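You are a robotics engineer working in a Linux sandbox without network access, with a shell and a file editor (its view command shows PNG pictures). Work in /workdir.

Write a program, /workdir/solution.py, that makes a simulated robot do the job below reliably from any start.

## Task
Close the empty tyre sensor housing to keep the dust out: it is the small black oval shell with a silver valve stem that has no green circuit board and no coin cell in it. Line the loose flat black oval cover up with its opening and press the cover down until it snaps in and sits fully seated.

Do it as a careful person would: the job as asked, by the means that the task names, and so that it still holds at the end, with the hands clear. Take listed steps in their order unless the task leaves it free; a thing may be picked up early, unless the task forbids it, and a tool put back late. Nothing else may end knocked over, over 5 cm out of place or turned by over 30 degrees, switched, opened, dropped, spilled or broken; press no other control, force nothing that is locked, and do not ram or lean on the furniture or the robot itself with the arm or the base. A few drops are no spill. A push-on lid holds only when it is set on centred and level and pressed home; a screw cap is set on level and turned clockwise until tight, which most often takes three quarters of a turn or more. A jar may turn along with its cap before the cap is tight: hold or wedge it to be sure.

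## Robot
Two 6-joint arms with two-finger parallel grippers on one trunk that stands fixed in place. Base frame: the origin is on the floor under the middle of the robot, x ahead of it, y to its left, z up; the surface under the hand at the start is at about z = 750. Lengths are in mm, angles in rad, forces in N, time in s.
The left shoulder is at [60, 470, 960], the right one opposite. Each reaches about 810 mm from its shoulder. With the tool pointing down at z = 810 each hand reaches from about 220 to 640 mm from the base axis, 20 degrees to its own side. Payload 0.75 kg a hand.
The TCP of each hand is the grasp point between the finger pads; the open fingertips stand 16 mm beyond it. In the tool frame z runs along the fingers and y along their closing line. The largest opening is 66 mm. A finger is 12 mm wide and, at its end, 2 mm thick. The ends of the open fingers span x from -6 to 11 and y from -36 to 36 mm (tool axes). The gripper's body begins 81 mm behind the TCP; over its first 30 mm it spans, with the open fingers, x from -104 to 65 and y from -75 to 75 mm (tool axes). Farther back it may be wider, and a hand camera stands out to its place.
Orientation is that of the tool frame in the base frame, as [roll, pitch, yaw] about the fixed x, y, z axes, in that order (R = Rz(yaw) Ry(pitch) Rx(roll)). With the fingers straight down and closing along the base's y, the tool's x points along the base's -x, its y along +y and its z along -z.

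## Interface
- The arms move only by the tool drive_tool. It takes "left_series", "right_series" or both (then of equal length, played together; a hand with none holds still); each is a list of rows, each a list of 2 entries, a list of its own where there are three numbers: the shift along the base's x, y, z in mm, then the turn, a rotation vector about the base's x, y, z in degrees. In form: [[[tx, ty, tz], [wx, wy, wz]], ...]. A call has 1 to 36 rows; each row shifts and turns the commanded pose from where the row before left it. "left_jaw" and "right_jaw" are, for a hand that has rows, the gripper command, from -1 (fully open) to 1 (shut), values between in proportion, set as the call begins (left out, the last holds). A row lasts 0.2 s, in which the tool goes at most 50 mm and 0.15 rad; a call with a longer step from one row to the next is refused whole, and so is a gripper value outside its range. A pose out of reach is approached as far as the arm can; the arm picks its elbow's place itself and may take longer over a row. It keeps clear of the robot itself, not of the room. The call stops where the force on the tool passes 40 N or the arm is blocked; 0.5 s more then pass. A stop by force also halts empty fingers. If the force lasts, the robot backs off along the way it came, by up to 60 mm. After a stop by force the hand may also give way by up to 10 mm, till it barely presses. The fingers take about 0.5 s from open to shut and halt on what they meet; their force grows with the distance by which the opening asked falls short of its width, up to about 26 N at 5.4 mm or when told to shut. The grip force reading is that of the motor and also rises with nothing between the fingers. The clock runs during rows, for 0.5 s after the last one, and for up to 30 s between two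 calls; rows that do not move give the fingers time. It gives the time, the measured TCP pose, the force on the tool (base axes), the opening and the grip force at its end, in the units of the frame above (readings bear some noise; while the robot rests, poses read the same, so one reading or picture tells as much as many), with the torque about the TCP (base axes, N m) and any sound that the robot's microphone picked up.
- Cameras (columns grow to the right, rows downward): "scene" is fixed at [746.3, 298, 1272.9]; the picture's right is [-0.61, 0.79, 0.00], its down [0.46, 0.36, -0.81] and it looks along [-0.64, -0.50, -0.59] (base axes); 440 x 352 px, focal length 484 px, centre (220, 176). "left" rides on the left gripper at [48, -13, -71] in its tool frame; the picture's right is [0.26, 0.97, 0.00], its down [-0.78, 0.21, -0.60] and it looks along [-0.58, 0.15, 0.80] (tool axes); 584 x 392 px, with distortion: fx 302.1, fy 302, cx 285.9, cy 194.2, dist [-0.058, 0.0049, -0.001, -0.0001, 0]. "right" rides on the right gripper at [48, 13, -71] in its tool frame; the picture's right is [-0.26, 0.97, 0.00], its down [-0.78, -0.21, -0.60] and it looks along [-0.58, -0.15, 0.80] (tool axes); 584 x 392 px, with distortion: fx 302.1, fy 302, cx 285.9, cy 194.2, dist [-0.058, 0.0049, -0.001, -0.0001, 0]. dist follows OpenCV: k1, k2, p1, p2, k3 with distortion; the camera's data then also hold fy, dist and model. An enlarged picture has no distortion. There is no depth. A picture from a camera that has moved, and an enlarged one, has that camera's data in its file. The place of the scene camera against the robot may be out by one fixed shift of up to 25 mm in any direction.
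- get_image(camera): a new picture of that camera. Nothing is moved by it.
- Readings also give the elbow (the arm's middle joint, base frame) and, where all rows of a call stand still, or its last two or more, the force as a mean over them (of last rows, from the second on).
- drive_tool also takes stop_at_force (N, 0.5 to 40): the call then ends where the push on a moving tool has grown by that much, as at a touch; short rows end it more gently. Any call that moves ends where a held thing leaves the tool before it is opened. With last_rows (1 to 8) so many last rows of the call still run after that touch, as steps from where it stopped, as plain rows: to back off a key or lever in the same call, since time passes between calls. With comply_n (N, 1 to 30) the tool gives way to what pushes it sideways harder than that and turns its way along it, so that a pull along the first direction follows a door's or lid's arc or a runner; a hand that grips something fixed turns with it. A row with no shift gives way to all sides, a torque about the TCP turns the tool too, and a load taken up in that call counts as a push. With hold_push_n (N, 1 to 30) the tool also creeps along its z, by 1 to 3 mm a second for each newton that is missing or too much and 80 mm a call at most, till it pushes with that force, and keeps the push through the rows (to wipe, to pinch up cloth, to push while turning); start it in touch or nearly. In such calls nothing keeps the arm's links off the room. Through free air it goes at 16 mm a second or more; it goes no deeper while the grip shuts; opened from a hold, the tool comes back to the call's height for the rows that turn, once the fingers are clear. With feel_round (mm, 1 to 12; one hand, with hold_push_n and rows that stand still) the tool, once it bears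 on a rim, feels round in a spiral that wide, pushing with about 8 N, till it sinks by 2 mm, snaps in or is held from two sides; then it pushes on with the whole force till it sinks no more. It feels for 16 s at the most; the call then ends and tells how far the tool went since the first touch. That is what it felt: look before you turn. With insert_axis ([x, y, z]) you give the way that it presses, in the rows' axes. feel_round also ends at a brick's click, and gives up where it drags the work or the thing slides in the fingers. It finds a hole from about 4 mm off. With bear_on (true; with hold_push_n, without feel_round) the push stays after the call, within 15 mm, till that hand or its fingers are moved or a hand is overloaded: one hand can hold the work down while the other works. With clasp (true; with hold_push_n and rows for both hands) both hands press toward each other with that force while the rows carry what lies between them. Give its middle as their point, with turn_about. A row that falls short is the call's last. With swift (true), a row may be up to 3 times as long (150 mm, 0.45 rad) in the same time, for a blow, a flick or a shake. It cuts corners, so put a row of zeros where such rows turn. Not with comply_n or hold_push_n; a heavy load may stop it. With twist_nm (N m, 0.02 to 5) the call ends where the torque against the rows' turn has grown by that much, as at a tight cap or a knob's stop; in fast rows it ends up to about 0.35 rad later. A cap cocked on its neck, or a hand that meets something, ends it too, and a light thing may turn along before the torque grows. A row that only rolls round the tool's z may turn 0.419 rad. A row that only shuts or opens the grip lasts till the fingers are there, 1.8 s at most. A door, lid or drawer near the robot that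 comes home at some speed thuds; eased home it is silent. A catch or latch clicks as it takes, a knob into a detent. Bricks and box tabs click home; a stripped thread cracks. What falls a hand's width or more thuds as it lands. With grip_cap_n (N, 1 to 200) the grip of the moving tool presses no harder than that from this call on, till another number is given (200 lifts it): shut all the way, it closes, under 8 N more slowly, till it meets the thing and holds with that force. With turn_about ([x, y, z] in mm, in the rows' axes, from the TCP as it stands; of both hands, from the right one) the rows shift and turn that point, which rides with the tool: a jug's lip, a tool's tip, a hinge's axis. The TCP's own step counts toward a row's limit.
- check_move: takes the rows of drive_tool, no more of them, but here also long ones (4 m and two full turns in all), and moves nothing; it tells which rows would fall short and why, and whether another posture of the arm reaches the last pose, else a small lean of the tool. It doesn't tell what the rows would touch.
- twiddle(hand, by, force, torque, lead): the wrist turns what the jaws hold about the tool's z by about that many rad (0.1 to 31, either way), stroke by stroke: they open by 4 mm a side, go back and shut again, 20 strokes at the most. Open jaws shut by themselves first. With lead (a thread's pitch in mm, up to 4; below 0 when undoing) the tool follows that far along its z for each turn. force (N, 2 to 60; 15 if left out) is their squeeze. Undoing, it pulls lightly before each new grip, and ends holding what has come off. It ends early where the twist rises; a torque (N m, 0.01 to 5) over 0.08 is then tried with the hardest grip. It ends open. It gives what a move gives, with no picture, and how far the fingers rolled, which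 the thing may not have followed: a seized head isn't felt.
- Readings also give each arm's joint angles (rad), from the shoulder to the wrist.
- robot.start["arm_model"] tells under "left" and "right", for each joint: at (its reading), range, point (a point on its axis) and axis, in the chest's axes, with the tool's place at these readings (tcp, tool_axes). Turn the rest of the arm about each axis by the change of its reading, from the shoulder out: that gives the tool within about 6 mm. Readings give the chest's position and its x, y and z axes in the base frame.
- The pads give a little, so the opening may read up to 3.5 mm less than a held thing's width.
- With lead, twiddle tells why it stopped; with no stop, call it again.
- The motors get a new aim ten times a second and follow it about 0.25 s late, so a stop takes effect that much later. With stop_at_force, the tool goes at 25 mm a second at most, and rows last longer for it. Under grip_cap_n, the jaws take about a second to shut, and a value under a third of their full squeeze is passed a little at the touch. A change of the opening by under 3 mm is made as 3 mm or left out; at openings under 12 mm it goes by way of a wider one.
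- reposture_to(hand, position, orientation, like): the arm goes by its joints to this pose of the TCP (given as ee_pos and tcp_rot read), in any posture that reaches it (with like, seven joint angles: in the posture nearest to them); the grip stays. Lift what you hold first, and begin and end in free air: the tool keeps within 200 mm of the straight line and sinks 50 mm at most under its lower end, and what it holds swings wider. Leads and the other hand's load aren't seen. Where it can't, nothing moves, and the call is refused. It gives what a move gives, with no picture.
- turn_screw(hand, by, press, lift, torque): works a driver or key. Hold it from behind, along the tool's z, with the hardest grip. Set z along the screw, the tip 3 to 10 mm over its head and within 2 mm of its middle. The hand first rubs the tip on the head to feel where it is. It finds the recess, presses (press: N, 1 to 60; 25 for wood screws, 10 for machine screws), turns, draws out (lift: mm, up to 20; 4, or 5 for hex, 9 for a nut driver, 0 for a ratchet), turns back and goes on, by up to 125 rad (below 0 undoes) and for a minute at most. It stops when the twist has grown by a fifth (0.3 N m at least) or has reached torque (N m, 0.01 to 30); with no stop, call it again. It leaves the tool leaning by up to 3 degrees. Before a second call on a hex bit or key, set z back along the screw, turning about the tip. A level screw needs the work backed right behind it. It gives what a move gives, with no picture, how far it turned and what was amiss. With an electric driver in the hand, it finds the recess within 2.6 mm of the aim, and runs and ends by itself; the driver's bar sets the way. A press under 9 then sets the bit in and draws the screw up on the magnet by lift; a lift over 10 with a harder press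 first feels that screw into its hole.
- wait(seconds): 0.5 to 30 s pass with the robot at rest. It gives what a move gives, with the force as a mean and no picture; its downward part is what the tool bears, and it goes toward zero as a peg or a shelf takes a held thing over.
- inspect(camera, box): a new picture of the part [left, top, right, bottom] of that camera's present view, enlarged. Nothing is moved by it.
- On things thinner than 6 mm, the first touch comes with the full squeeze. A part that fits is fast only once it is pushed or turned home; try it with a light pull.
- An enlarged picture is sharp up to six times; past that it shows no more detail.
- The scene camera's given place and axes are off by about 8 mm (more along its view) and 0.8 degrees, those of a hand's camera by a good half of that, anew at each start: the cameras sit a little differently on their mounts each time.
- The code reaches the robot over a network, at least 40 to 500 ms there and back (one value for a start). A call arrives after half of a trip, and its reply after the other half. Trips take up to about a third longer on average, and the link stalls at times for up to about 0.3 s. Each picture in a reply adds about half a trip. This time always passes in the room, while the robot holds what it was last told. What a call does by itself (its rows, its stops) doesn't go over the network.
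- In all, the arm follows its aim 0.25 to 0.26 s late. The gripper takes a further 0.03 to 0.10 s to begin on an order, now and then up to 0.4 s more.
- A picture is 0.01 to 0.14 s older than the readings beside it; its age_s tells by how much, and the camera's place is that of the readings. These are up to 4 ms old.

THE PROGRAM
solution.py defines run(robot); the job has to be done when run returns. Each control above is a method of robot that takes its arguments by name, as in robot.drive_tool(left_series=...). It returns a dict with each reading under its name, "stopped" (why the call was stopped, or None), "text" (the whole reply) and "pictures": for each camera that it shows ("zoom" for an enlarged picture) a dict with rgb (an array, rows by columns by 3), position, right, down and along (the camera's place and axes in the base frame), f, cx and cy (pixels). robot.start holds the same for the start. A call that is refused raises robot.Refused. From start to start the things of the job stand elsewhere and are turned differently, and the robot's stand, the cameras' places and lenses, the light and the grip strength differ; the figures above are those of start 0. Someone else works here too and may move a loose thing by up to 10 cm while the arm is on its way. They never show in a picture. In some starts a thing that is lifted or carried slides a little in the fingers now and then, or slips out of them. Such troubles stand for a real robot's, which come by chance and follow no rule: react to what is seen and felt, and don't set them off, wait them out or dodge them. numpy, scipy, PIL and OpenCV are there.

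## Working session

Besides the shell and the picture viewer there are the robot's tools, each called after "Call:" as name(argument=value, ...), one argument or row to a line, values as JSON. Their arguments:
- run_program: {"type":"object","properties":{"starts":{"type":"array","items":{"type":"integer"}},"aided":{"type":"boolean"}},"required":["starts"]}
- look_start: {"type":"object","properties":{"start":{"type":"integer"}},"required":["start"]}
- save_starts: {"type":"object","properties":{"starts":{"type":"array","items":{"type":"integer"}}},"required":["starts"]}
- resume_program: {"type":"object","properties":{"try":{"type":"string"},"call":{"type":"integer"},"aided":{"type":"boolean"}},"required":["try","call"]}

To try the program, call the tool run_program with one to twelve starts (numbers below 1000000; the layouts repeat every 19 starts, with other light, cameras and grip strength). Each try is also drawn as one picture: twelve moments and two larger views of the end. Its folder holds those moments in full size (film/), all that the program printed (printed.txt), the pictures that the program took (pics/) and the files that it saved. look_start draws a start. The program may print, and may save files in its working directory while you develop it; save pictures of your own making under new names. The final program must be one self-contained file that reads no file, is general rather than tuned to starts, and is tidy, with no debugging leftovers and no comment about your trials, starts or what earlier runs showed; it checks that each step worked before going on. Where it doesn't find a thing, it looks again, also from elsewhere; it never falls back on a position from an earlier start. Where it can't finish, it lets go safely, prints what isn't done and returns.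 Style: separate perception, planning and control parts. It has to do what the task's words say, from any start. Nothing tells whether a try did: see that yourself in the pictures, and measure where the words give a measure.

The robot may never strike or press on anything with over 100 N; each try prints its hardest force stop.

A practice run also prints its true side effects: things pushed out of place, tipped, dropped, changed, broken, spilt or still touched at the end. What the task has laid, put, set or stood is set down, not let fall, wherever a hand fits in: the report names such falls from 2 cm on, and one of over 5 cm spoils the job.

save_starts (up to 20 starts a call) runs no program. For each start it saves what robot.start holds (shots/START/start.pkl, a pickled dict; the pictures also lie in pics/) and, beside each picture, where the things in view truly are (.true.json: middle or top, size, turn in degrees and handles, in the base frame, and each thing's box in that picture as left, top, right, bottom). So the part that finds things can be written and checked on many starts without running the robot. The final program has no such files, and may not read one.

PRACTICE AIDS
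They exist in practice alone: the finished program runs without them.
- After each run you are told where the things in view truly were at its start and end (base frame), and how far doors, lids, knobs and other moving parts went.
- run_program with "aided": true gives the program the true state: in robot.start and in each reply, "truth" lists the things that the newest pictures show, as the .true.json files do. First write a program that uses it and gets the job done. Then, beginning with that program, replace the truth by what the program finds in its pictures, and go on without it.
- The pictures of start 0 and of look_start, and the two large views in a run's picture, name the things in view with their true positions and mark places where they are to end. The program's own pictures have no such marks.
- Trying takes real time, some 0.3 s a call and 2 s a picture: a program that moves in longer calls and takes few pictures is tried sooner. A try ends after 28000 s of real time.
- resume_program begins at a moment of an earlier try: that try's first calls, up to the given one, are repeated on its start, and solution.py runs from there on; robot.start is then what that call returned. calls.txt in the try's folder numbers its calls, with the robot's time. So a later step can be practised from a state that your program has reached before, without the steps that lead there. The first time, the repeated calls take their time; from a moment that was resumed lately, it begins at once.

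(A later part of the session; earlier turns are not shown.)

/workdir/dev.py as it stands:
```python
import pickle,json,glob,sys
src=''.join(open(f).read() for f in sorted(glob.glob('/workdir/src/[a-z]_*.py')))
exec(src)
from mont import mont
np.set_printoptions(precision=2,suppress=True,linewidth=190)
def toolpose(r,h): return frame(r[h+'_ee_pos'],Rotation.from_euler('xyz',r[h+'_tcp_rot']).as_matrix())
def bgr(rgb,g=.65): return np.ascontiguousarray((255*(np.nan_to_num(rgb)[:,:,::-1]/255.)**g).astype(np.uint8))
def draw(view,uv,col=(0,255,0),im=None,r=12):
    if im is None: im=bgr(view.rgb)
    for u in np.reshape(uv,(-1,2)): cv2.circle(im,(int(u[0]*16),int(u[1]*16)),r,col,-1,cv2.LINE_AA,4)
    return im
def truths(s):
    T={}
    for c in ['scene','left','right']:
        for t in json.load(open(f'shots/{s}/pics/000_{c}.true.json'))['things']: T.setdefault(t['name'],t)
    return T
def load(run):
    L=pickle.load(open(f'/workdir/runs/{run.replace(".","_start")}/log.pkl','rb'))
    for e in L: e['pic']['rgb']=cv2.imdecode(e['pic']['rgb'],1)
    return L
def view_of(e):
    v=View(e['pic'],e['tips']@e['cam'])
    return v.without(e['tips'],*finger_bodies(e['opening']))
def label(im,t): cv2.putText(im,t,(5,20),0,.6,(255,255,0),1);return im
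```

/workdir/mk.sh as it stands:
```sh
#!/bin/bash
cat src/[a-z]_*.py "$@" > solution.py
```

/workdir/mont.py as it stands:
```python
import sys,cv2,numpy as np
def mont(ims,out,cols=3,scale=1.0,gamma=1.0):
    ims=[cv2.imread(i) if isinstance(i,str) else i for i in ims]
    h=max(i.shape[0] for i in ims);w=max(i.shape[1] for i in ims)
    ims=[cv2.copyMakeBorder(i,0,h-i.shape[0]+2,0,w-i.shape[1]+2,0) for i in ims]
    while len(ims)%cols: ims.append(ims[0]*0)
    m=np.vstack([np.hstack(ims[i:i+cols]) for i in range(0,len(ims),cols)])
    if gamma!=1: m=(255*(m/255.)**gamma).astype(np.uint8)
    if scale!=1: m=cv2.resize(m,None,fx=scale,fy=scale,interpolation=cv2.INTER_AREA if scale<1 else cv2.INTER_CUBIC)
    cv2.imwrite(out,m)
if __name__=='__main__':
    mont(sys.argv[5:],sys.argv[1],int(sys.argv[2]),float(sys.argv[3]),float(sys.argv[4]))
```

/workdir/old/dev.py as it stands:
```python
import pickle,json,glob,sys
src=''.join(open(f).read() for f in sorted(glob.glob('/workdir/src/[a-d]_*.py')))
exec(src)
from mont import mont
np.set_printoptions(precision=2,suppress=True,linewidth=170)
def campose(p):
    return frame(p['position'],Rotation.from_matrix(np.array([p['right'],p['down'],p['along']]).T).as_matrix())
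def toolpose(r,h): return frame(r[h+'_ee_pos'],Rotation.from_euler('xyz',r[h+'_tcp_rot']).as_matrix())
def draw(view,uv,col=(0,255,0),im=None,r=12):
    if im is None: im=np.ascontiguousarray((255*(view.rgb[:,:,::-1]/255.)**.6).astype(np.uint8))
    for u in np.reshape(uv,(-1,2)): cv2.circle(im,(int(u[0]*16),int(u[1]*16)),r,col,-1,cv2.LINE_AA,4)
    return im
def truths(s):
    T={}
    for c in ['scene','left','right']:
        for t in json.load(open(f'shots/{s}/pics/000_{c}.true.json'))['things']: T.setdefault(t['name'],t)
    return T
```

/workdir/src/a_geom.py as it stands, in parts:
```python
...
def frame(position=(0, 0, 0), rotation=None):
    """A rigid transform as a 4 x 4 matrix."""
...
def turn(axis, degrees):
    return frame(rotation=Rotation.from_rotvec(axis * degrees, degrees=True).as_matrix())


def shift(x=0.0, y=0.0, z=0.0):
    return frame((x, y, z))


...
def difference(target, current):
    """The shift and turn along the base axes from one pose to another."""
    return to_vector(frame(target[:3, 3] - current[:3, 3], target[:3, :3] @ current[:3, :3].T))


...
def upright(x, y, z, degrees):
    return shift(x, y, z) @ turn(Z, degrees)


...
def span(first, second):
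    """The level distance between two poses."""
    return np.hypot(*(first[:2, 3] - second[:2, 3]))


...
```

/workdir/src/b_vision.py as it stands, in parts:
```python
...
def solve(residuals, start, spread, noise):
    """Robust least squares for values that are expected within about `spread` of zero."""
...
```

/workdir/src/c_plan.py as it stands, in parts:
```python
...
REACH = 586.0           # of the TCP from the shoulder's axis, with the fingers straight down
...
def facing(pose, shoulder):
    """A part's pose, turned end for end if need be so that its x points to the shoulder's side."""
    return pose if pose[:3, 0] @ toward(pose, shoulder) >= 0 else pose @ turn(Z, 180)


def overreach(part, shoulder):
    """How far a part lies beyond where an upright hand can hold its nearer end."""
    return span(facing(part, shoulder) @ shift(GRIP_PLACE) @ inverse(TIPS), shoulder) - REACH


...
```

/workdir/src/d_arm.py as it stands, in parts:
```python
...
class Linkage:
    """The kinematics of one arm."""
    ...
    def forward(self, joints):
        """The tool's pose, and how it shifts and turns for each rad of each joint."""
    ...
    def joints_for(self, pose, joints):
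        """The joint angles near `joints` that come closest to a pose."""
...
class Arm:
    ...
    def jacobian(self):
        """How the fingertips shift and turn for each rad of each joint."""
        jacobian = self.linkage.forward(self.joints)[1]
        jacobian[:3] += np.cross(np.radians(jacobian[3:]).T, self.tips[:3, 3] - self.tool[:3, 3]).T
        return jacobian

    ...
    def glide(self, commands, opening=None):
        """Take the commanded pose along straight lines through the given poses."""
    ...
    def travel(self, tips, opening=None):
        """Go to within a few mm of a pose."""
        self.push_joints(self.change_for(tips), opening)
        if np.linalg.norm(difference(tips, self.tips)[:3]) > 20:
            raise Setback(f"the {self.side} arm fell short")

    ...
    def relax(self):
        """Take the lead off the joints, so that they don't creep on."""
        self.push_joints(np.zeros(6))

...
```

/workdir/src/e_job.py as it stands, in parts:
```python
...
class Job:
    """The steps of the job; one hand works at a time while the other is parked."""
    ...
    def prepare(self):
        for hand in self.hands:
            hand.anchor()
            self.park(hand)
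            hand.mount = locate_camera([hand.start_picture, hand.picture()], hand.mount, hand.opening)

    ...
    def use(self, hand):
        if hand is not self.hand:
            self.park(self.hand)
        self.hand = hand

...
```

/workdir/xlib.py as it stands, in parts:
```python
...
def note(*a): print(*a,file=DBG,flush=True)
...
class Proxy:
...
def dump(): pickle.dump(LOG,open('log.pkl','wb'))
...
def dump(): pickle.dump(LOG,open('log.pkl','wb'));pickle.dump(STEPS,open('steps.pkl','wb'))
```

Call:
run_program(
  starts=[22],
  aided=true,
)

```text
start 22: the program ran to its end; ended at 150 s after 129 calls; force stops 0; side effects: none; picture: runs/037_start22/film.png
truly, at the start (base frame, mm): empty sensor housing middle [376.0, -116.0, 763.0], turned 152.0 degrees; sensor cover middle [400.0, 100.0, 751.0], turned -90.0 degrees; spares box lid middle [620.0, 176.0, 898.0], turned to -0.0 degrees (shut 0.0, open 150.0); valve nut middle [367.0, -126.0, 764.0], turned to 0.0 degrees (shut 0.0, open 720.0); spares box middle [622.0, 184.0, 825.0], turned -21.0 degrees; thread spool middle [664.0, 168.0, 774.0], turned -90.0 degrees; nail brush middle [490.0, 430.0, 767.0], turned -115.0 degrees; zip bag flap middle [626.0, -56.0, 752.0], turned to -0.0 degrees (shut 0.0, open 120.0); zip bag middle [637.0, -70.0, 753.0], turned -90.0 degrees; old coin cell middle [600.0, -156.0, 753.0], turned -77.0 degrees; old coin cell middle [696.0, -13.0, 755.0], turned -83.0 degrees; new coin cell middle [649.0, -85.0, 753.0], turned 28.0 degrees; sensor board middle [606.0, -181.0, 753.0], turned -77.0 degrees; open tyre sensor middle [716.0, -24.0, 763.0], turned -83.0 degrees; sensor board middle [699.0, -38.0, 755.0], turned -83.0 degrees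; valve nut middle [730.0, -28.0, 765.0], turned to 0.0 degrees (shut 0.0, open 720.0)
truly, at the end (base frame, mm): empty sensor housing middle [376.0, -116.0, 763.0], turned 152.0 degrees; sensor cover middle [400.0, 100.0, 751.0], turned -90.0 degrees; valve nut middle [367.0, -126.0, 764.0], turned to 0.0 degrees (shut 0.0, open 720.0); spares box lid middle [620.0, 176.0, 898.0], turned to -0.0 degrees (shut 0.0, open 150.0); spares box middle [622.0, 184.0, 825.0], turned -21.0 degrees; sensor board middle [606.0, -181.0, 753.0], turned -77.0 degrees; zip bag flap middle [666.0, -157.0, 752.0], turned to -0.0 degrees (shut 0.0, open 120.0); new coin cell middle [684.0, -137.0, 755.0], turned -66.0 degrees; zip bag middle [699.0, -123.0, 755.0], turned -90.0 degrees; zip bag middle [675.0, -171.0, 753.0], turned -90.0 degrees; new coin cell middle [688.0, -184.0, 753.0], turned -132.0 degrees; bare sensor board middle [522.0, -547.0, 753.0], turned -95.0 degrees; old coin cell middle [756.0, -128.0, 755.0], turned -72.0 degrees; zip bag middle [730.0, -183.0, 753.0], turned -90.0 degrees; new coin cell middle [738.0, -186.0, 753.0], turned 12.0 degrees; open tyre sensor middle [778.0, -134.0, 763.0], turned -72.0 degrees
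truly, parts that move: spares box lid turns from 0 (shut) to 150 (open) degrees: -0 at the start, -0 to -0 on the way, -0 at the end; valve nut turns from 0 (shut) to 720 (open) degrees: 0 at the start, 0 to 0 on the way, 0 at the end; zip bag flap turns from 0 (shut) to 120 (open) degrees: -0 at the start, -0 to -0 on the way, -0 at the end; valve nut turns from 0 (shut) to 720 (open) degrees: 0 at the start, 0 to 0 on the way, 0 at the end; valve nut turns from 0 (shut) to 720 (open) degrees: 0 at the start, 0 to 0 on the way, 0 at the end; zip bag flap turns from 0 (shut) to 120 (open) degrees: -0 at the start, -0 to -0 on the way, -0 at the end; zip bag flap turns from 0 (shut) to 120 (open) degrees: -0 at the start, -0 to -0 on the way, -0 at the end; lamp switch slides from 0 (shut) to 12 (open) mm: 12 at the start, 12 to 12 on the way, 12 at the end
```

```bash
cd /workdir && grep -v -e truth -e travel runs/037_start22/dbg.txt | cut -c1-140 | cut -c1-2,25-200| head -150
```

```text
MO
4  -0.2   9.7   1.4 | q   0.1   0.3  -2.6  -0.9   6.8   0.2 |  -0.4   0.8   0.6 18.8
4  -0.2  11.2   1.4 | q   0.2   0.6  -4.4  -0.9   8.4   0.3 |  -0.4   0.7   1.0 19.9
4  -0.2  12.7   1.4 | q   0.0  -0.8  -2.8  -1.9   6.2   0.2 |   0.0   0.7   1.3 21.1
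4  -0.2  14.2   1.4 | q   0.1  -1.8  -1.1  -1.9   5.5   0.3 |  -0.1   0.8   1.4 22.2
4  -0.2  15.7   1.4 | q   0.1  -1.8  -1.1  -1.9   5.5   0.3 |  -0.1   0.8   1.4 23.3
4  -0.2  17.2   1.4 | q   0.1  -1.4  -7.0   0.4  16.3   0.1 |  -1.1   1.2   2.9 24.4
4  -0.2  18.7   1.4 | q   0.1  -1.9  -8.4   0.7  16.0   0.1 |  -0.9   0.8   3.6 25.5
4  -0.2  17.2   1.4 | q   0.1  -1.9  -8.6   0.7  16.3   0.1 |  -0.9   0.8   3.7 26.6
4  -0.2  15.7   1.4 | q   0.0  -1.7  -9.8   0.7  17.2  -0.0 |  -0.8   0.8   3.9 27.7
4  -0.2  14.2   1.4 | q  -0.1  -1.3 -10.8   0.7  17.9  -0.2 |  -0.7   0.8   4.0 28.9
4  -0.2  12.7   1.4 | q  -0.4  -2.0 -16.9  -0.7  19.9  -0.3 |   0.4   0.1   6.2 30.0
4  -0.2  11.2   1.4 | q  -0.4  -2.9 -14.8  -1.5  18.0  -0.2 |   0.5   0.2   6.1 31.1
4  -0.2   9.7   1.4 | q  -0.2  -3.3 -13.8  -1.5  17.4  -0.0 |   0.4   0.2   6.0 32.2
4  -0.2   8.2   1.4 | q  -0.1  -1.4 -17.8  -0.4  16.3  -1.0 |   0.7  -0.7   6.1 33.3
4  -0.2   6.7   1.4 | q  -0.2  -1.8 -16.2  -0.4  15.3  -1.1 |   0.7  -0.6   5.9 34.4
4  -0.2   5.2   1.4 | q  -0.4  -1.4 -17.1  -0.4  15.7  -1.2 |   0.8  -0.6   5.9 35.5
4  -0.2   3.7   1.4 | q  -0.4  -1.5 -17.3  -0.4  15.9  -1.2 |   0.8  -0.6   6.0 36.6
4  -0.2   2.2   1.4 | q  -0.7  -1.0 -17.2   0.5  12.4  -0.7 |   1.2  -1.2   5.7 37.8
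5  -0.2   2.2   2.9 | q   0.2  -2.0 -15.5  -1.7  11.3   0.4 |   1.2  -1.2   5.8 38.9
5  -0.2   2.2   4.4 | q   0.2  -2.0 -15.5  -1.7  11.3   0.4 |   1.2  -1.2   5.8 40.0
5  -0.2   2.2   5.9 | q  -0.7  -3.0 -13.3   2.3   8.0   0.2 |   1.0  -1.6   5.7 41.1
5  -0.2   2.2   7.4 | q  -0.8  -3.5 -12.0   2.3   7.2   0.1 |   1.0  -1.5   5.6 42.2
5  -0.2   2.2   8.9 | q  -1.0  -3.6 -11.5   2.3   6.8  -0.2 |   1.1  -1.4   5.5 43.3
5  -0.2   2.2  10.4 | q  -0.9  -3.0 -12.5  -0.5   7.7   7.4 |   1.6  -1.1   5.5 44.4
5  -0.2   2.2  11.9 | q  -0.3  -4.6  -9.1  -2.1   4.7   8.1 |   1.6  -1.1   5.4 45.5
5  -0.2   2.2  10.4 | q  -0.3  -4.6  -9.1  -2.1   4.7   8.1 |   1.6  -1.1   5.4 46.6
5  -0.2   2.2   8.9 | q  -0.3  -4.6  -9.1  -2.1   4.7   8.1 |   1.6  -1.1   5.4 47.7
5  -0.2   2.2   7.4 | q  -0.3  -4.6  -9.1  -2.1   4.7   8.1 |   1.6  -1.1   5.4 48.8
5  -0.2   2.2   5.9 | q  -0.3  -4.6  -9.1  -2.1   4.7   8.1 |   1.6  -1.1   5.4 49.9
5  -0.2   2.2   4.4 | q  -0.3  -4.6  -9.1  -2.1   4.7   8.1 |   1.6  -1.1   5.4 51.0
5  -0.2   2.2   2.9 | q  -0.5  -4.2  -9.9   0.7   4.7   1.7 |   1.3  -1.5   5.4 52.1
5  -0.2   2.2   1.4 | q  -0.5  -4.1  -9.7   0.7   4.4   1.7 |   1.3  -1.5   5.3 53.3
5  -0.2   2.2  -0.1 | q  -0.5  -4.1  -9.7   0.7   4.4   1.7 |   1.3  -1.5   5.3 54.4
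5  -0.2   2.2  -1.6 | q  -0.8  -2.1 -12.7   0.7   5.3   1.4 |   1.6  -1.6   5.0 55.5
5  -0.2   2.2  -3.1 | q  -0.8  -2.1 -12.7   0.7   5.3   1.4 |   1.6  -1.6   5.0 56.6
5  -0.2   2.2  -4.6 | q  -0.8  -2.1 -12.7   0.7   5.3   1.4 |   1.6  -1.6   5.0 57.7
MO0}
4  -1.6   0.4   0.7 | q  -0.1   0.3  -1.3   0.0   1.0  -0.1 |   0.1   0.0   0.2 64.8
4  -1.6   1.9   0.7 | q  -0.1   0.3  -1.5   0.0   1.2  -0.1 |   0.1   0.0   0.3 65.9
4  -1.6   3.4   0.7 | q  -0.2  -0.3  -0.1   0.0   0.4  -0.2 |   0.1   0.1   0.2 67.0
4  -1.6   4.9   0.7 | q  -1.0   0.3  -7.2  -0.1  10.5  -1.0 |   0.2   0.8   2.0 68.2
4  -1.6   6.4   0.7 | q  -0.9  -0.2  -6.6  -0.2  10.4  -2.9 |   0.1   0.9   2.1 69.3
4  -1.6   7.9   0.7 | q   0.6   1.0  -2.8  -3.0  11.1  -1.2 |  -0.8   1.7   0.3 70.4
4  -1.6   9.4   0.7 | q   0.6  -0.0  -0.6  -3.0   9.8  -1.1 |  -0.9   1.8   0.2 71.5
4  -1.6   7.9   0.7 | q   0.8  -0.4   0.4  -3.0   9.2  -1.0 |  -1.0   1.8   0.1 72.6
4  -1.6   6.4   0.7 | q   0.8  -0.3   0.6  -3.0   8.9  -1.0 |  -1.0   1.8   0.0 73.7
4  -1.6   4.9   0.7 | q   0.9  -0.8   1.5  -3.0   8.5  -0.8 |  -1.1   1.8   0.0 74.8
4  -1.6   3.4   0.7 | q   0.6  -1.5  -5.1  -1.8   9.0  -1.2 |  -0.3   0.5   2.4 75.9
4  -1.6   1.9   0.7 | q   0.8  -0.5  -8.1  -1.8  11.0  -1.0 |  -0.3   0.3   2.7 77.0
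4  -1.6   0.4   0.7 | q   0.5  -0.7  -4.6   0.0   5.3  -1.5 |  -0.2  -0.2   1.8 78.1
4  -1.6  -1.1   0.7 | q   0.8  -2.2   0.7   0.0   1.5  -1.2 |  -0.5  -0.1   1.1 79.2
4  -1.6  -2.6   0.7 | q   0.8  -2.2   0.9   0.0   1.3  -1.2 |  -0.5  -0.1   1.0 80.3
4  -1.6  -4.1   0.7 | q   0.7  -1.8  -0.1   0.0   2.0  -1.3 |  -0.4  -0.1   1.1 81.5
4  -1.6  -5.6   0.7 | q   0.5  -1.5  -1.4   0.0   2.9  -1.5 |  -0.3  -0.1   1.3 82.5
4  -1.6  -7.1   0.7 | q   0.5  -0.5  -3.7   0.0   4.2  -1.5 |  -0.2  -0.2   1.4 83.7
5  -1.6  -7.1   2.2 | q  -0.0  -0.9  -9.6  -2.3   5.1  -1.9 |   1.2  -0.7   3.4 84.9
5  -1.6  -7.1   3.7 | q  -0.0  -0.9  -9.6  -2.3   5.1  -1.9 |   1.2  -0.7   3.4 86.0
5  -1.6  -7.1   5.2 | q   0.2  -1.4   3.1  -0.7  -5.9   3.2 |   0.4  -0.6  -0.1 87.1
5  -1.6  -7.1   6.7 | q   0.1  -2.0   4.2  -0.7  -6.4   3.1 |   0.4  -0.5  -0.1 88.2
5  -1.6  -7.1   8.2 | q  -0.2  -2.1   4.7  -0.7  -6.9   2.9 |   0.5  -0.4  -0.2 89.3
5  -1.6  -7.1   9.7 | q  -0.2  -2.1   4.7  -0.7  -6.9   2.9 |   0.5  -0.4  -0.2 90.4
5  -1.6  -7.1  11.2 | q  -0.3  -2.7   5.9  -0.7  -7.4   2.8 |   0.5  -0.3  -0.2 91.5
5  -1.6  -7.1   9.7 | q  -0.2  -2.7   5.9  -0.7  -7.4   4.8 |   0.5  -0.3  -0.2 92.6
5  -1.6  -7.1   8.2 | q  -0.2  -2.7   5.9  -0.7  -7.4   4.8 |   0.5  -0.3  -0.2 93.8
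5  -1.6  -7.1   6.7 | q  -0.5  -2.8   6.2  -0.7  -7.6   4.5 |   0.6  -0.2  -0.2 94.9
5  -1.6  -7.1   5.2 | q  -0.5  -2.8   6.2  -0.7  -7.6   4.5 |   0.6  -0.2  -0.2 96.0
5  -1.6  -7.1   3.7 | q  -0.5  -2.9   6.0  -0.7  -7.3   4.5 |   0.6  -0.2  -0.1 97.1
5  -1.6  -7.1   2.2 | q  -0.8  -3.6   7.7   0.5  -9.9   4.1 |   0.7  -0.4  -0.2 98.2
5  -1.6  -7.1   0.7 | q  -0.8  -3.5   7.9   0.5 -10.2   4.1 |   0.7  -0.4  -0.3 99.3
5  -1.6  -7.1  -0.8 | q  -1.0  -1.4   7.1  -2.4  -7.5   0.2 |   0.9   0.6  -1.3 100.4
5  -1.6  -7.1  -2.3 | q  -0.6  -2.6   9.8  -3.2  -9.5  -0.3 |   0.9   0.6  -1.4 101.6
5  -1.6  -7.1  -3.8 | q  -0.5  -3.0  10.6  -3.2  -9.9  -0.2 |   0.8   0.6  -1.4 102.7
5  -1.6  -7.1  -5.3 | q  -0.5  -3.0  10.6  -3.2  -9.9  -0.2 |   0.8   0.6  -1.4 103.8
MO
4   3.0   3.1   0.6 | q  -0.0   0.8  -2.6   0.0   1.8  -2.0 |   0.1  -0.1   0.3 110.9
4   3.0   4.6   0.6 | q   0.1   0.3  -2.0   0.0   1.6  -1.9 |   0.0  -0.1   0.4 112.0
4   3.0   6.1   0.6 | q  -0.3  -0.6  -0.1   3.7   0.8  -0.6 |  -0.5  -0.3   0.4 113.1
4   3.0   7.6   0.6 | q   0.3  -0.8   1.7   2.4   1.0   0.1 |  -0.8   0.0   0.0 114.2
4   3.0   9.1   0.6 | q   0.3  -1.8   3.8   2.4  -0.3   0.1 |  -0.9   0.1  -0.1 115.3
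4   3.0  10.6   0.6 | q  -0.1  -0.1   7.6   2.3   2.9  -0.3 |  -1.8   1.7  -2.2 116.4
4   3.0  12.1   0.6 | q  -0.2  -0.7   8.7   2.3   2.4  -0.4 |  -1.8   1.8  -2.2 117.5
4   3.0  10.6   0.6 | q  -0.3  -1.2  10.0   2.3   1.5  -0.5 |  -1.8   1.9  -2.3 118.6
4   3.0   9.1   0.6 | q  -0.2  -2.2  11.9   2.3   0.6  -0.4 |  -1.9   2.0  -2.3 119.8
4   3.0   7.6   0.6 | q  -0.1  -2.1   9.4   3.5   1.4  -0.5 |  -1.9   1.5  -1.6 120.9
4   3.0   6.1   0.6 | q   0.5  -2.4   9.1   1.9   0.9   0.3 |  -1.8   1.3  -1.3 122.0
4   3.0   4.6   0.6 | q   0.1  -1.3   6.0   2.5   2.1  -0.1 |  -1.5   1.1  -1.0 123.1
4   3.0   3.1   0.6 | q  -0.1  -1.1   4.8   2.5   3.1  -0.3 |  -1.4   1.1  -0.8 124.2
4   3.0   1.6   0.6 | q   0.1  -1.1  -6.6   2.4   9.5  -0.1 |  -0.6  -0.1   2.6 125.3
4   3.0   0.1   0.6 | q  -0.2  -1.9   0.0  -0.8   1.3  -0.1 |   0.2   0.2   1.1 126.4
4   3.0  -1.4   0.6 | q  -0.3   0.3  -2.3   1.5   1.6  -0.5 |  -0.0  -0.2   0.5 127.5
4   3.0  -2.9   0.6 | q  -0.3   0.3  -2.3   1.5   1.6  -0.5 |  -0.0  -0.2   0.5 128.6
4   3.0  -4.4   0.6 | q  -0.3   0.4  -2.1   1.5   1.4  -0.5 |  -0.0  -0.2   0.4 129.8
5   3.0  -4.4   2.1 | q  -0.2  -1.1  -4.6   0.7  -0.3  -0.3 |   0.7  -1.1   2.0 130.9
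5   3.0  -4.4   3.6 | q  -0.4  -1.4  -4.9   1.3  -0.4  -0.6 |   0.8  -1.2   2.3 132.0
5   3.0  -4.4   5.1 | q  -0.3  -0.9  -6.3   1.3   0.4  -0.5 |   0.8  -1.3   2.4 133.1
5   3.0  -4.4   6.6 | q  -0.2  -1.4   7.7   3.9  -9.9   2.4 |  -0.3  -0.8  -1.5 134.2
5   3.0  -4.4   8.1 | q  -0.3  -1.9   9.0   3.9 -10.7   2.3 |  -0.3  -0.7  -1.6 135.3
5   3.0  -4.4   9.6 | q  -0.2  -2.0   0.6  -0.2  -5.1  10.0 |   0.9  -0.9   1.0 136.4
5   3.0  -4.4  11.1 | q  -0.2  -0.6  -3.2  -0.2  -2.7  10.0 |   1.0  -1.1   1.3 137.5
5   3.0  -4.4   9.6 | q  -0.6  -2.0  -1.0   1.0  -5.1   9.5 |   1.1  -1.3   1.5 138.7
5   3.0  -4.4   8.1 | q  -0.6  -2.2  -1.6   1.0  -4.3   9.5 |   1.1  -1.3   1.8 139.8
5   3.0  -4.4   6.6 | q  -0.5  -1.7  -3.0   1.0  -3.4   9.6 |   1.1  -1.4   1.9 140.9
5   3.0  -4.4   5.1 | q   0.0  -2.5  -2.1  -0.6  -4.7  10.2 |   1.2  -1.5   2.1 142.0
5   3.0  -4.4   3.6 | q  -0.1  -3.1  -0.9   3.3  -3.8   0.6 |   0.3  -1.5   2.1 143.1
5   3.0  -4.4   2.1 | q  -0.3  -3.4  -0.8   3.3  -3.6   0.3 |   0.4  -1.4   2.2 144.2
5   3.0  -4.4   0.6 | q  -0.3  -3.4  -0.8   3.3  -3.6   0.3 |   0.4  -1.4   2.2 145.3
5   3.0  -4.4  -0.9 | q  -0.5  -3.0  -7.5   2.8  -0.1   1.2 |   1.1  -2.0   4.0 146.4
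5   3.0  -4.4  -2.4 | q  -0.6  -2.1  -9.9   2.8   1.5   3.2 |   1.2  -2.1   4.2 147.5
5   3.0  -4.4  -3.9 | q  -0.6  -1.2 -12.4   2.8   3.0   3.1 |   1.3  -2.2   4.4 148.6
5   3.0  -4.4  -5.4 | q  -0.7  -2.8  -9.2   1.3   0.2  -2.8 |   1.6  -2.0   4.4 149.8
```

```bash
cd /workdir && cat > x4.py <<'E'
def nudge(self,error,gain,wig):
    weights = np.array([10, 10, 3, 2.6, 2.6, 9])
    slope = self.jacobian() * weights[:, None] * [1, 0, 1, 1, 1, 1]
    change = np.linalg.solve(slope.T @ slope + 1e4 * np.eye(6), slope.T @ (weights * error))
    c=self.linkage.forward(self.linkage.joints_for(self.command, self.joints) + gain * change)[0]
    self.glide([c@turn(Z,wig),c])
def run(robot):
  robot=Proxy(robot);rng=np.random.default_rng(1)
  try:
    j=Job(robot);j.prepare()
    for h,pts in ((j.hands[0],[(350,70),(400,-5)]),(j.hands[1],[(420,-10)])):
      j.use(h)
      for x,y in pts:
       for gain,wig in ((0.3,1.2),(0.6,1.2)):
        g=facing(upright(x,y,830,0),h.shoulder)
        note('POSE',span(g,h.shoulder),gain,wig)
        h.travel(shift(z=60)@g);h.travel(shift(z=15)@g);h.travel(shift(z=3)@g);h.relax()
        E=[]
        for k in range(24):
            e=difference(g,h.tips);E.append(e);nudge(h,e,gain,wig)
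        E=np.array(E)
        note('  r',np.hypot(E[:,0],E[:,1]).round(1));note('  z',E[:,2].round(1));note('  yaw',E[:,5].round(1));note('  rms',np.sqrt((E[6:]**2).mean(0)))
  except Exception as e: print(traceback.format_exc())
  finally: dump()
E
./mk.sh xlib.py x4.py
```

```text
(no output)
```

Call:
run_program(
  starts=[22],
  aided=true,
)

```text
start 22: the program ran to its end; ended at 240 s after 176 calls; force stops 0; side effects: none; picture: runs/038_start22/film.png
truly, at the start (base frame, mm): empty sensor housing middle [376.0, -116.0, 763.0], turned 152.0 degrees; sensor cover middle [400.0, 100.0, 751.0], turned -90.0 degrees; spares box lid middle [620.0, 176.0, 898.0], turned to -0.0 degrees (shut 0.0, open 150.0); valve nut middle [367.0, -126.0, 764.0], turned to 0.0 degrees (shut 0.0, open 720.0); spares box middle [622.0, 184.0, 825.0], turned -21.0 degrees; thread spool middle [664.0, 168.0, 774.0], turned -90.0 degrees; nail brush middle [490.0, 430.0, 767.0], turned -115.0 degrees; zip bag flap middle [626.0, -56.0, 752.0], turned to -0.0 degrees (shut 0.0, open 120.0); zip bag middle [637.0, -70.0, 753.0], turned -90.0 degrees; old coin cell middle [600.0, -156.0, 753.0], turned -77.0 degrees; old coin cell middle [696.0, -13.0, 755.0], turned -83.0 degrees; new coin cell middle [649.0, -85.0, 753.0], turned 28.0 degrees; sensor board middle [606.0, -181.0, 753.0], turned -77.0 degrees; open tyre sensor middle [716.0, -24.0, 763.0], turned -83.0 degrees; sensor board middle [699.0, -38.0, 755.0], turned -83.0 degrees; valve nut middle [730.0, -28.0, 765.0], turned to 0.0 degrees (shut 0.0, open 720.0)
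truly, at the end (base frame, mm): empty sensor housing middle [376.0, -116.0, 763.0], turned 152.0 degrees; sensor cover middle [400.0, 100.0, 751.0], turned -90.0 degrees; valve nut middle [367.0, -126.0, 764.0], turned to 0.0 degrees (shut 0.0, open 720.0); zip bag flap middle [626.0, -56.0, 752.0], turned to -0.0 degrees (shut 0.0, open 120.0); zip bag middle [637.0, -70.0, 753.0], turned -90.0 degrees; new coin cell middle [649.0, -85.0, 753.0], turned 28.0 degrees; spares box lid middle [620.0, 176.0, 898.0], turned to -0.0 degrees (shut 0.0, open 150.0); spares box middle [622.0, 184.0, 825.0], turned -21.0 degrees; lamp switch middle [283.0, 586.0, 786.0], slid to 12.0 (shut 0.0, open 12.0); old coin cell middle [696.0, -13.0, 755.0], turned -83.0 degrees; sensor board middle [699.0, -38.0, 755.0], turned -83.0 degrees; open tyre sensor middle [716.0, -24.0, 763.0], turned -83.0 degrees; zip bag flap middle [666.0, -157.0, 752.0], turned to -0.0 degrees (shut 0.0, open 120.0); new coin cell middle [684.0, -137.0, 755.0], turned -66.0 degrees; zip bag middle [699.0, -123.0, 755.0], turned -90.0 degrees; valve nut middle [730.0, -28.0, 765.0], turned to 0.0 degrees (shut 0.0, open 720.0)
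truly, parts that move: spares box lid turns from 0 (shut) to 150 (open) degrees: -0 at the start, -0 to -0 on the way, -0 at the end; valve nut turns from 0 (shut) to 720 (open) degrees: 0 at the start, 0 to 0 on the way, 0 at the end; zip bag flap turns from 0 (shut) to 120 (open) degrees: -0 at the start, -0 to -0 on the way, -0 at the end; valve nut turns from 0 (shut) to 720 (open) degrees: 0 at the start, 0 to 0 on the way, 0 at the end; valve nut turns from 0 (shut) to 720 (open) degrees: 0 at the start, 0 to 0 on the way, 0 at the end; zip bag flap turns from 0 (shut) to 120 (open) degrees: -0 at the start, -0 to -0 on the way, -0 at the end; zip bag flap turns from 0 (shut) to 120 (open) degrees: -0 at the start, -0 to -0 on the way, -0 at the end; lamp switch slides from 0 (shut) to 12 (open) mm: 12 at the start, 12 to 12 on the way, 12 at the end
```

```bash
cd /workdir && grep -v -e truth -e travel runs/038_start22/dbg.txt | cut -c1-170
```

```text
POSE 493.98590119557053 0.3 1.2
  r [1.1 1.4 0.6 0.5 0.2 0.3 0.8 1.  0.6 0.2 0.5 0.5 0.3 1.3 1.  0.7 0.7 0.9 0.8 0.6 0.7 0.5 0.3 0.3]
  z [-2.5 -2.5 -1.8 -1.8 -1.2 -1.1 -1.1 -0.9  0.5  0.6  0.6  0.5  0.6 -0.1 -0.9 -1.  -1.  -1.   0.   0.1  0.1  0.2  0.2  0.2]
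  yaw [-0.3  0.1  0.2 -0.2 -0.2  0.1  0.3 -0.1  0.3 -0.   0.3  0.2 -0.1 -0.  -0.1 -0.1 -0.1 -0.2 -0.1 -0.  -0.1  0.2 -0.1 -0.1]
  rms [0.49 0.51 0.64 0.4  0.32 0.17]
POSE 493.98590119557053 0.6 1.2
  r [0.5 2.2 0.8 0.3 0.7 0.  0.6 0.5 0.1 0.6 1.  0.2 0.3 0.4 0.3 0.7 0.8 0.3 0.3 0.4 0.5 0.3 0.2 0.3]
  z [-4.  -3.6 -0.4 -0.4 -0.3 -0.3 -0.2 -0.1 -0.1  0.   0.   0.   0.1  0.2  0.1  0.  -0.3 -0.3 -0.3  0.   0.   0.   0.   0.1]
  yaw [ 0.1  0.5 -0.1 -0.1  0.2 -0.2 -0.1  0.3 -0.   0.5 -0.1 -0.1  0.2 -0.3  0.1 -0.2 -0.1 -0.1 -0.1 -0.1  0.1  0.   0.1 -0.2]
  rms [0.39 0.28 0.14 0.47 0.34 0.19]
POSE 584.0683783428101 0.3 1.2
  r [2.3 2.  2.  0.5 1.3 0.3 0.9 0.6 0.6 0.5 0.9 1.1 1.  0.8 0.6 0.6 0.7 0.8 1.4 0.7 0.3 0.1 0.5 0.8]
  z [ 5.3  5.8  5.8  1.2 -3.7  1.1 -2.3  0.4  0.4 -3.5  1.8 -3.2 -3.4 -2.1 -2.  -2.2 -2.1  1.5  5.7  0.9  0.7  0.6  0.5 -1.2]
  yaw [-0.2  0.6  0.4  0.1  0.4 -0.  -0.1 -0.1 -0.3  0.4 -0.1 -0.2  0.1 -0.2  0.1 -0.  -0.2 -0.2  0.4 -0.1 -0.2  0.   0.1  0. ]
  rms [0.47 0.59 2.34 0.24 0.19 0.2 ]
POSE 584.0683783428101 0.6 1.2
  r [1.9 1.2 0.7 0.3 0.2 1.4 1.  0.7 0.6 0.3 0.4 0.4 0.3 0.1 0.6 0.1 0.6 1.  0.8 0.8 1.1 0.2 0.4 0.8]
  z [-6.3 -1.7  0.1 -0.3 -0.7 -3.8  0.7  1.8  1.1 -0.8 -0.1 -0.4 -0.7 -1.  -1.1  1.2  2.   1.5 -3.1 -3.2 -3.6 -0.2 -0.4 -0.7]
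  yaw [ 0.1  0.5  0.2  0.1 -0.1 -0.2 -0.2 -0.  -0.2  0.2 -0.1  0.3  0.1 -0.1  0.1 -0.2 -0.1 -0.2 -0.1  0.4  0.1 -0.1 -0.1 -0. ]
  rms [0.36 0.54 1.65 0.48 0.34 0.17]
POSE 583.8482660589136 0.3 1.2
  r [4.  1.9 1.7 1.7 0.6 0.2 0.4 0.2 0.4 0.6 0.6 0.8 1.5 1.1 0.3 0.6 0.9 1.2 0.7 2.6 1.7 1.1 1.7 0.3]
  z [ 8.3  3.6  3.5  3.4 -0.6 -0.1 -2.2 -2.4 -2.5  2.4 -0.3  2.5  6.   3.8 -0.2  2.5 -2.9  4.  -3.1 -9.1 -4.5  1.2  6.9  0.8]
  yaw [-0.1  0.1 -0.  -0.  -0.   0.   0.3  0.2 -0.  -0.2  0.2 -0.1 -0.3 -0.1 -0.  -0.1 -0.1  0.3 -0.   0.2  0.3 -0.1 -0.2 -0. ]
  rms [0.8  0.77 3.9  0.55 0.41 0.19]
POSE 583.8482660589136 0.6 1.2
  r [1.9 2.  1.6 0.9 1.2 0.8 0.6 1.5 0.8 0.5 1.  1.9 2.3 1.3 0.5 0.7 1.6 1.  0.7 1.2 1.2 0.3 0.1 0.8]
  z [ 5.2  2.8 -7.8 -2.1  4.5 -3.   2.6 -2.6 -0.8 -0.4 -1.1  4.4 -6.6 -3.5 -1.8 -0.2  5.3  1.9  2.4  2.2 -3.5 -0.4 -1.  -1.1]
  yaw [-0.2  0.4  0.1  0.2  0.   0.1  0.1 -0.   0.  -0.2 -0.  -0.2 -0.1  0.2 -0.1  0.  -0.2  0.1  0.1  0.1 -0.   0.3 -0.  -0.1]
  rms [0.75 0.85 2.88 0.25 0.2  0.13]
```

```bash
cd /workdir && ls shots | tr '\n' ' '; python3 - <<'E'
from dev import *
for s in range(19):
    T=truths(s);st=pickle.load(open(f'shots/{s}/start.pkl','rb'))
    H=T['empty sensor housing'];C=T['sensor cover']
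    sh=[frame(Linkage(st,k).points[1]) for k in('left','right')]
    h=upright(*H['centre'],H['yaw']);c=upright(*C['centre'],C['yaw'])
    print(s,H['centre'][:2],H['yaw'],C['centre'][:2],'housing r',[round(overreach(h,x)+REACH) for x in sh],'cover r',[round(overreach(c,x)+REACH) for x in sh],sh[0][:3,3].round())
E
grep -h "truth housing" runs/0[12]*/dbg.txt | awk '{print $3,$4}' | uniq | head -0
```

```text
0 1 10 11 12 13 14 15 16 17 18 2 3 4 5 6 7 8 9 0 [390.0, -135.0] 67.0 [450.0, 100.0] housing r [682, 460] cover r [530, 682] [ 60. 470. 960.]
1 [283.0, -98.0] 52.0 [400.0, 150.0] housing r [605, 423] cover r [459, 697] [ 60. 470. 960.]
2 [418.0, -16.0] -87.0 [400.0, 100.0] housing r [594, 570] cover r [494, 654] [ 60. 470. 960.]
3 [376.0, -116.0] 152.0 [400.0, 100.0] housing r [657, 472] cover r [494, 654] [ 60. 470. 960.]
4 [381.0, -95.0] -102.0 [400.0, 100.0] housing r [642, 484] cover r [494, 654] [ 60. 470. 960.]
5 [326.0, 21.0] 22.0 [450.0, 100.0] housing r [521, 550] cover r [530, 682] [ 60. 470. 960.]
6 [364.0, -33.0] 93.0 [400.0, 150.0] housing r [578, 524] cover r [459, 697] [ 60. 470. 960.]
7 [482.0, -4.0] 31.0 [450.0, 100.0] housing r [633, 618] cover r [530, 682] [ 60. 470. 960.]
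8 [342.0, -159.0] 59.0 [400.0, 50.0] housing r [683, 409] cover r [532, 612] [ 60. 470. 960.]
9 [376.0, -121.0] -171.0 [400.0, 150.0] housing r [666, 463] cover r [459, 698] [ 60. 470. 960.]
10 [334.0, 29.0] -104.0 [400.0, 100.0] housing r [511, 559] cover r [494, 654] [ 60. 470. 960.]
11 [523.0, -104.0] 123.0 [400.0, 100.0] housing r [726, 589] cover r [494, 654] [ 60. 470. 960.]
12 [462.0, 0.0] -20.0 [450.0, 100.0] housing r [609, 615] cover r [530, 682] [ 60. 470. 960.]
13 [458.0, 34.0] 42.0 [400.0, 150.0] housing r [590, 631] cover r [459, 697] [ 60. 470. 960.]
14 [423.0, -122.0] -167.0 [400.0, 100.0] housing r [691, 494] cover r [495, 654] [ 60. 470. 960.]
15 [512.0, -93.0] -15.0 [400.0, 100.0] housing r [713, 582] cover r [494, 654] [ 60. 470. 960.]
16 [370.0, -152.0] -121.0 [400.0, 50.0] housing r [689, 434] cover r [532, 612] [ 60. 470. 960.]
17 [452.0, -104.0] 148.0 [450.0, 100.0] housing r [685, 534] cover r [530, 682] [ 60. 470. 960.]
18 [397.0, -160.0] -141.0 [400.0, 100.0] housing r [712, 447] cover r [494, 654] [ 60. 470. 960.]
```

```bash
cd /workdir && grep -n -e INSPECT -e 'inspect' runs/030_start2/dbg.txt runs/030_start22/dbg.txt | cut -c1-220; python3 - <<'E'
from dev import *
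o=[]
for r in ('030.2','030.22'):
    L=load(r)
    for e in L:
        if 'inspect' in e['tag']: o.append(bgr(e['pic']['rgb'],.55))
print([x.shape for x in o])
mont(o,'v/a.png',2,1.2)
E
```

```text
runs/030_start2/dbg.txt:102:[29] c104 r inspect cove 0.68 rel [-20.69   1.83  -0.33   0.07  -0.77  -4.82] abs [400.6 -16.4 761.7] -87.2 [-0.3 -1.1]
runs/030_start2/dbg.txt:103:[29] c104 r inspect hous ncc 0.48/0.23 d [-0.1  -0.11] rel [-20.07   2.02  -2.95   0.48  -0.6  175.82] abs [400.8 -17.  759.1] 93.5 [0. 0.]
runs/030_start2/dbg.txt:104:   INSPECT [-0.63 -0.21  2.61 -0.28 -1.1  -0.64] 0.675
runs/030_start2/dbg.txt:123:[30] c120 r inspect cove 0.38 rel [-13.49   3.26  -7.26   0.09   0.21  -0.28] abs [403.7 -18.6 760.6] -86.9 [0. 0.]
runs/030_start2/dbg.txt:124:[30] c120 r inspect hous ncc 0.26/0.19 d [-1.9  -0.67] rel [ -13.36    1.1    -8.8    -0.29    0.08 -179.88] abs [401.6 -18.8 759.1] 93.5 [0. 0.]
runs/030_start2/dbg.txt:125:   INSPECT [-0.13  2.16  1.54  0.04  0.03 -0.4 ] 0.375
runs/030_start22/dbg.txt:267:[59] c254 r inspect cove 0.70 rel [-16.28   3.32  -2.01   0.36   0.68   1.45] abs [ 374.9 -117.6  764.1] 154.8 [ 0.1 -0.1]
runs/030_start22/dbg.txt:268:[59] c254 r inspect hous ncc 0.17/0.16 d [-1.9  -1.27] rel [-15.03   2.51  -4.52   1.29  -0.32 176.4 ] abs [ 374.1 -116.3  761.6] -30.2 [0. 0.]
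runs/030_start22/dbg.txt:269:   INSPECT [-1.34  0.73  2.49  0.12 -0.14  5.04] 0.7
runs/030_start22/dbg.txt:287:[60] c271 r inspect cove 0.67 rel [-19.35   0.39  -9.68  -0.25  -0.09   5.28] abs [ 374.4 -118.9  763. ] 155.1 [-0.1 -0.3]
runs/030_start22/dbg.txt:288:[60] c271 r inspect hous ncc 0.16/0.13 d [ 0.34 -1.07] rel [-18.15  -0.69 -11.1    0.38   0.36 180.  ] abs [ 373.9 -117.4  761.6] -30.2 [0. 0.]
runs/030_start22/dbg.txt:289:   INSPECT [-1.21  1.07  1.42 -0.04 -0.34  5.28] 0.66875
[(391, 584, 3), (391, 584, 3), (391, 584, 3), (391, 584, 3)]
```

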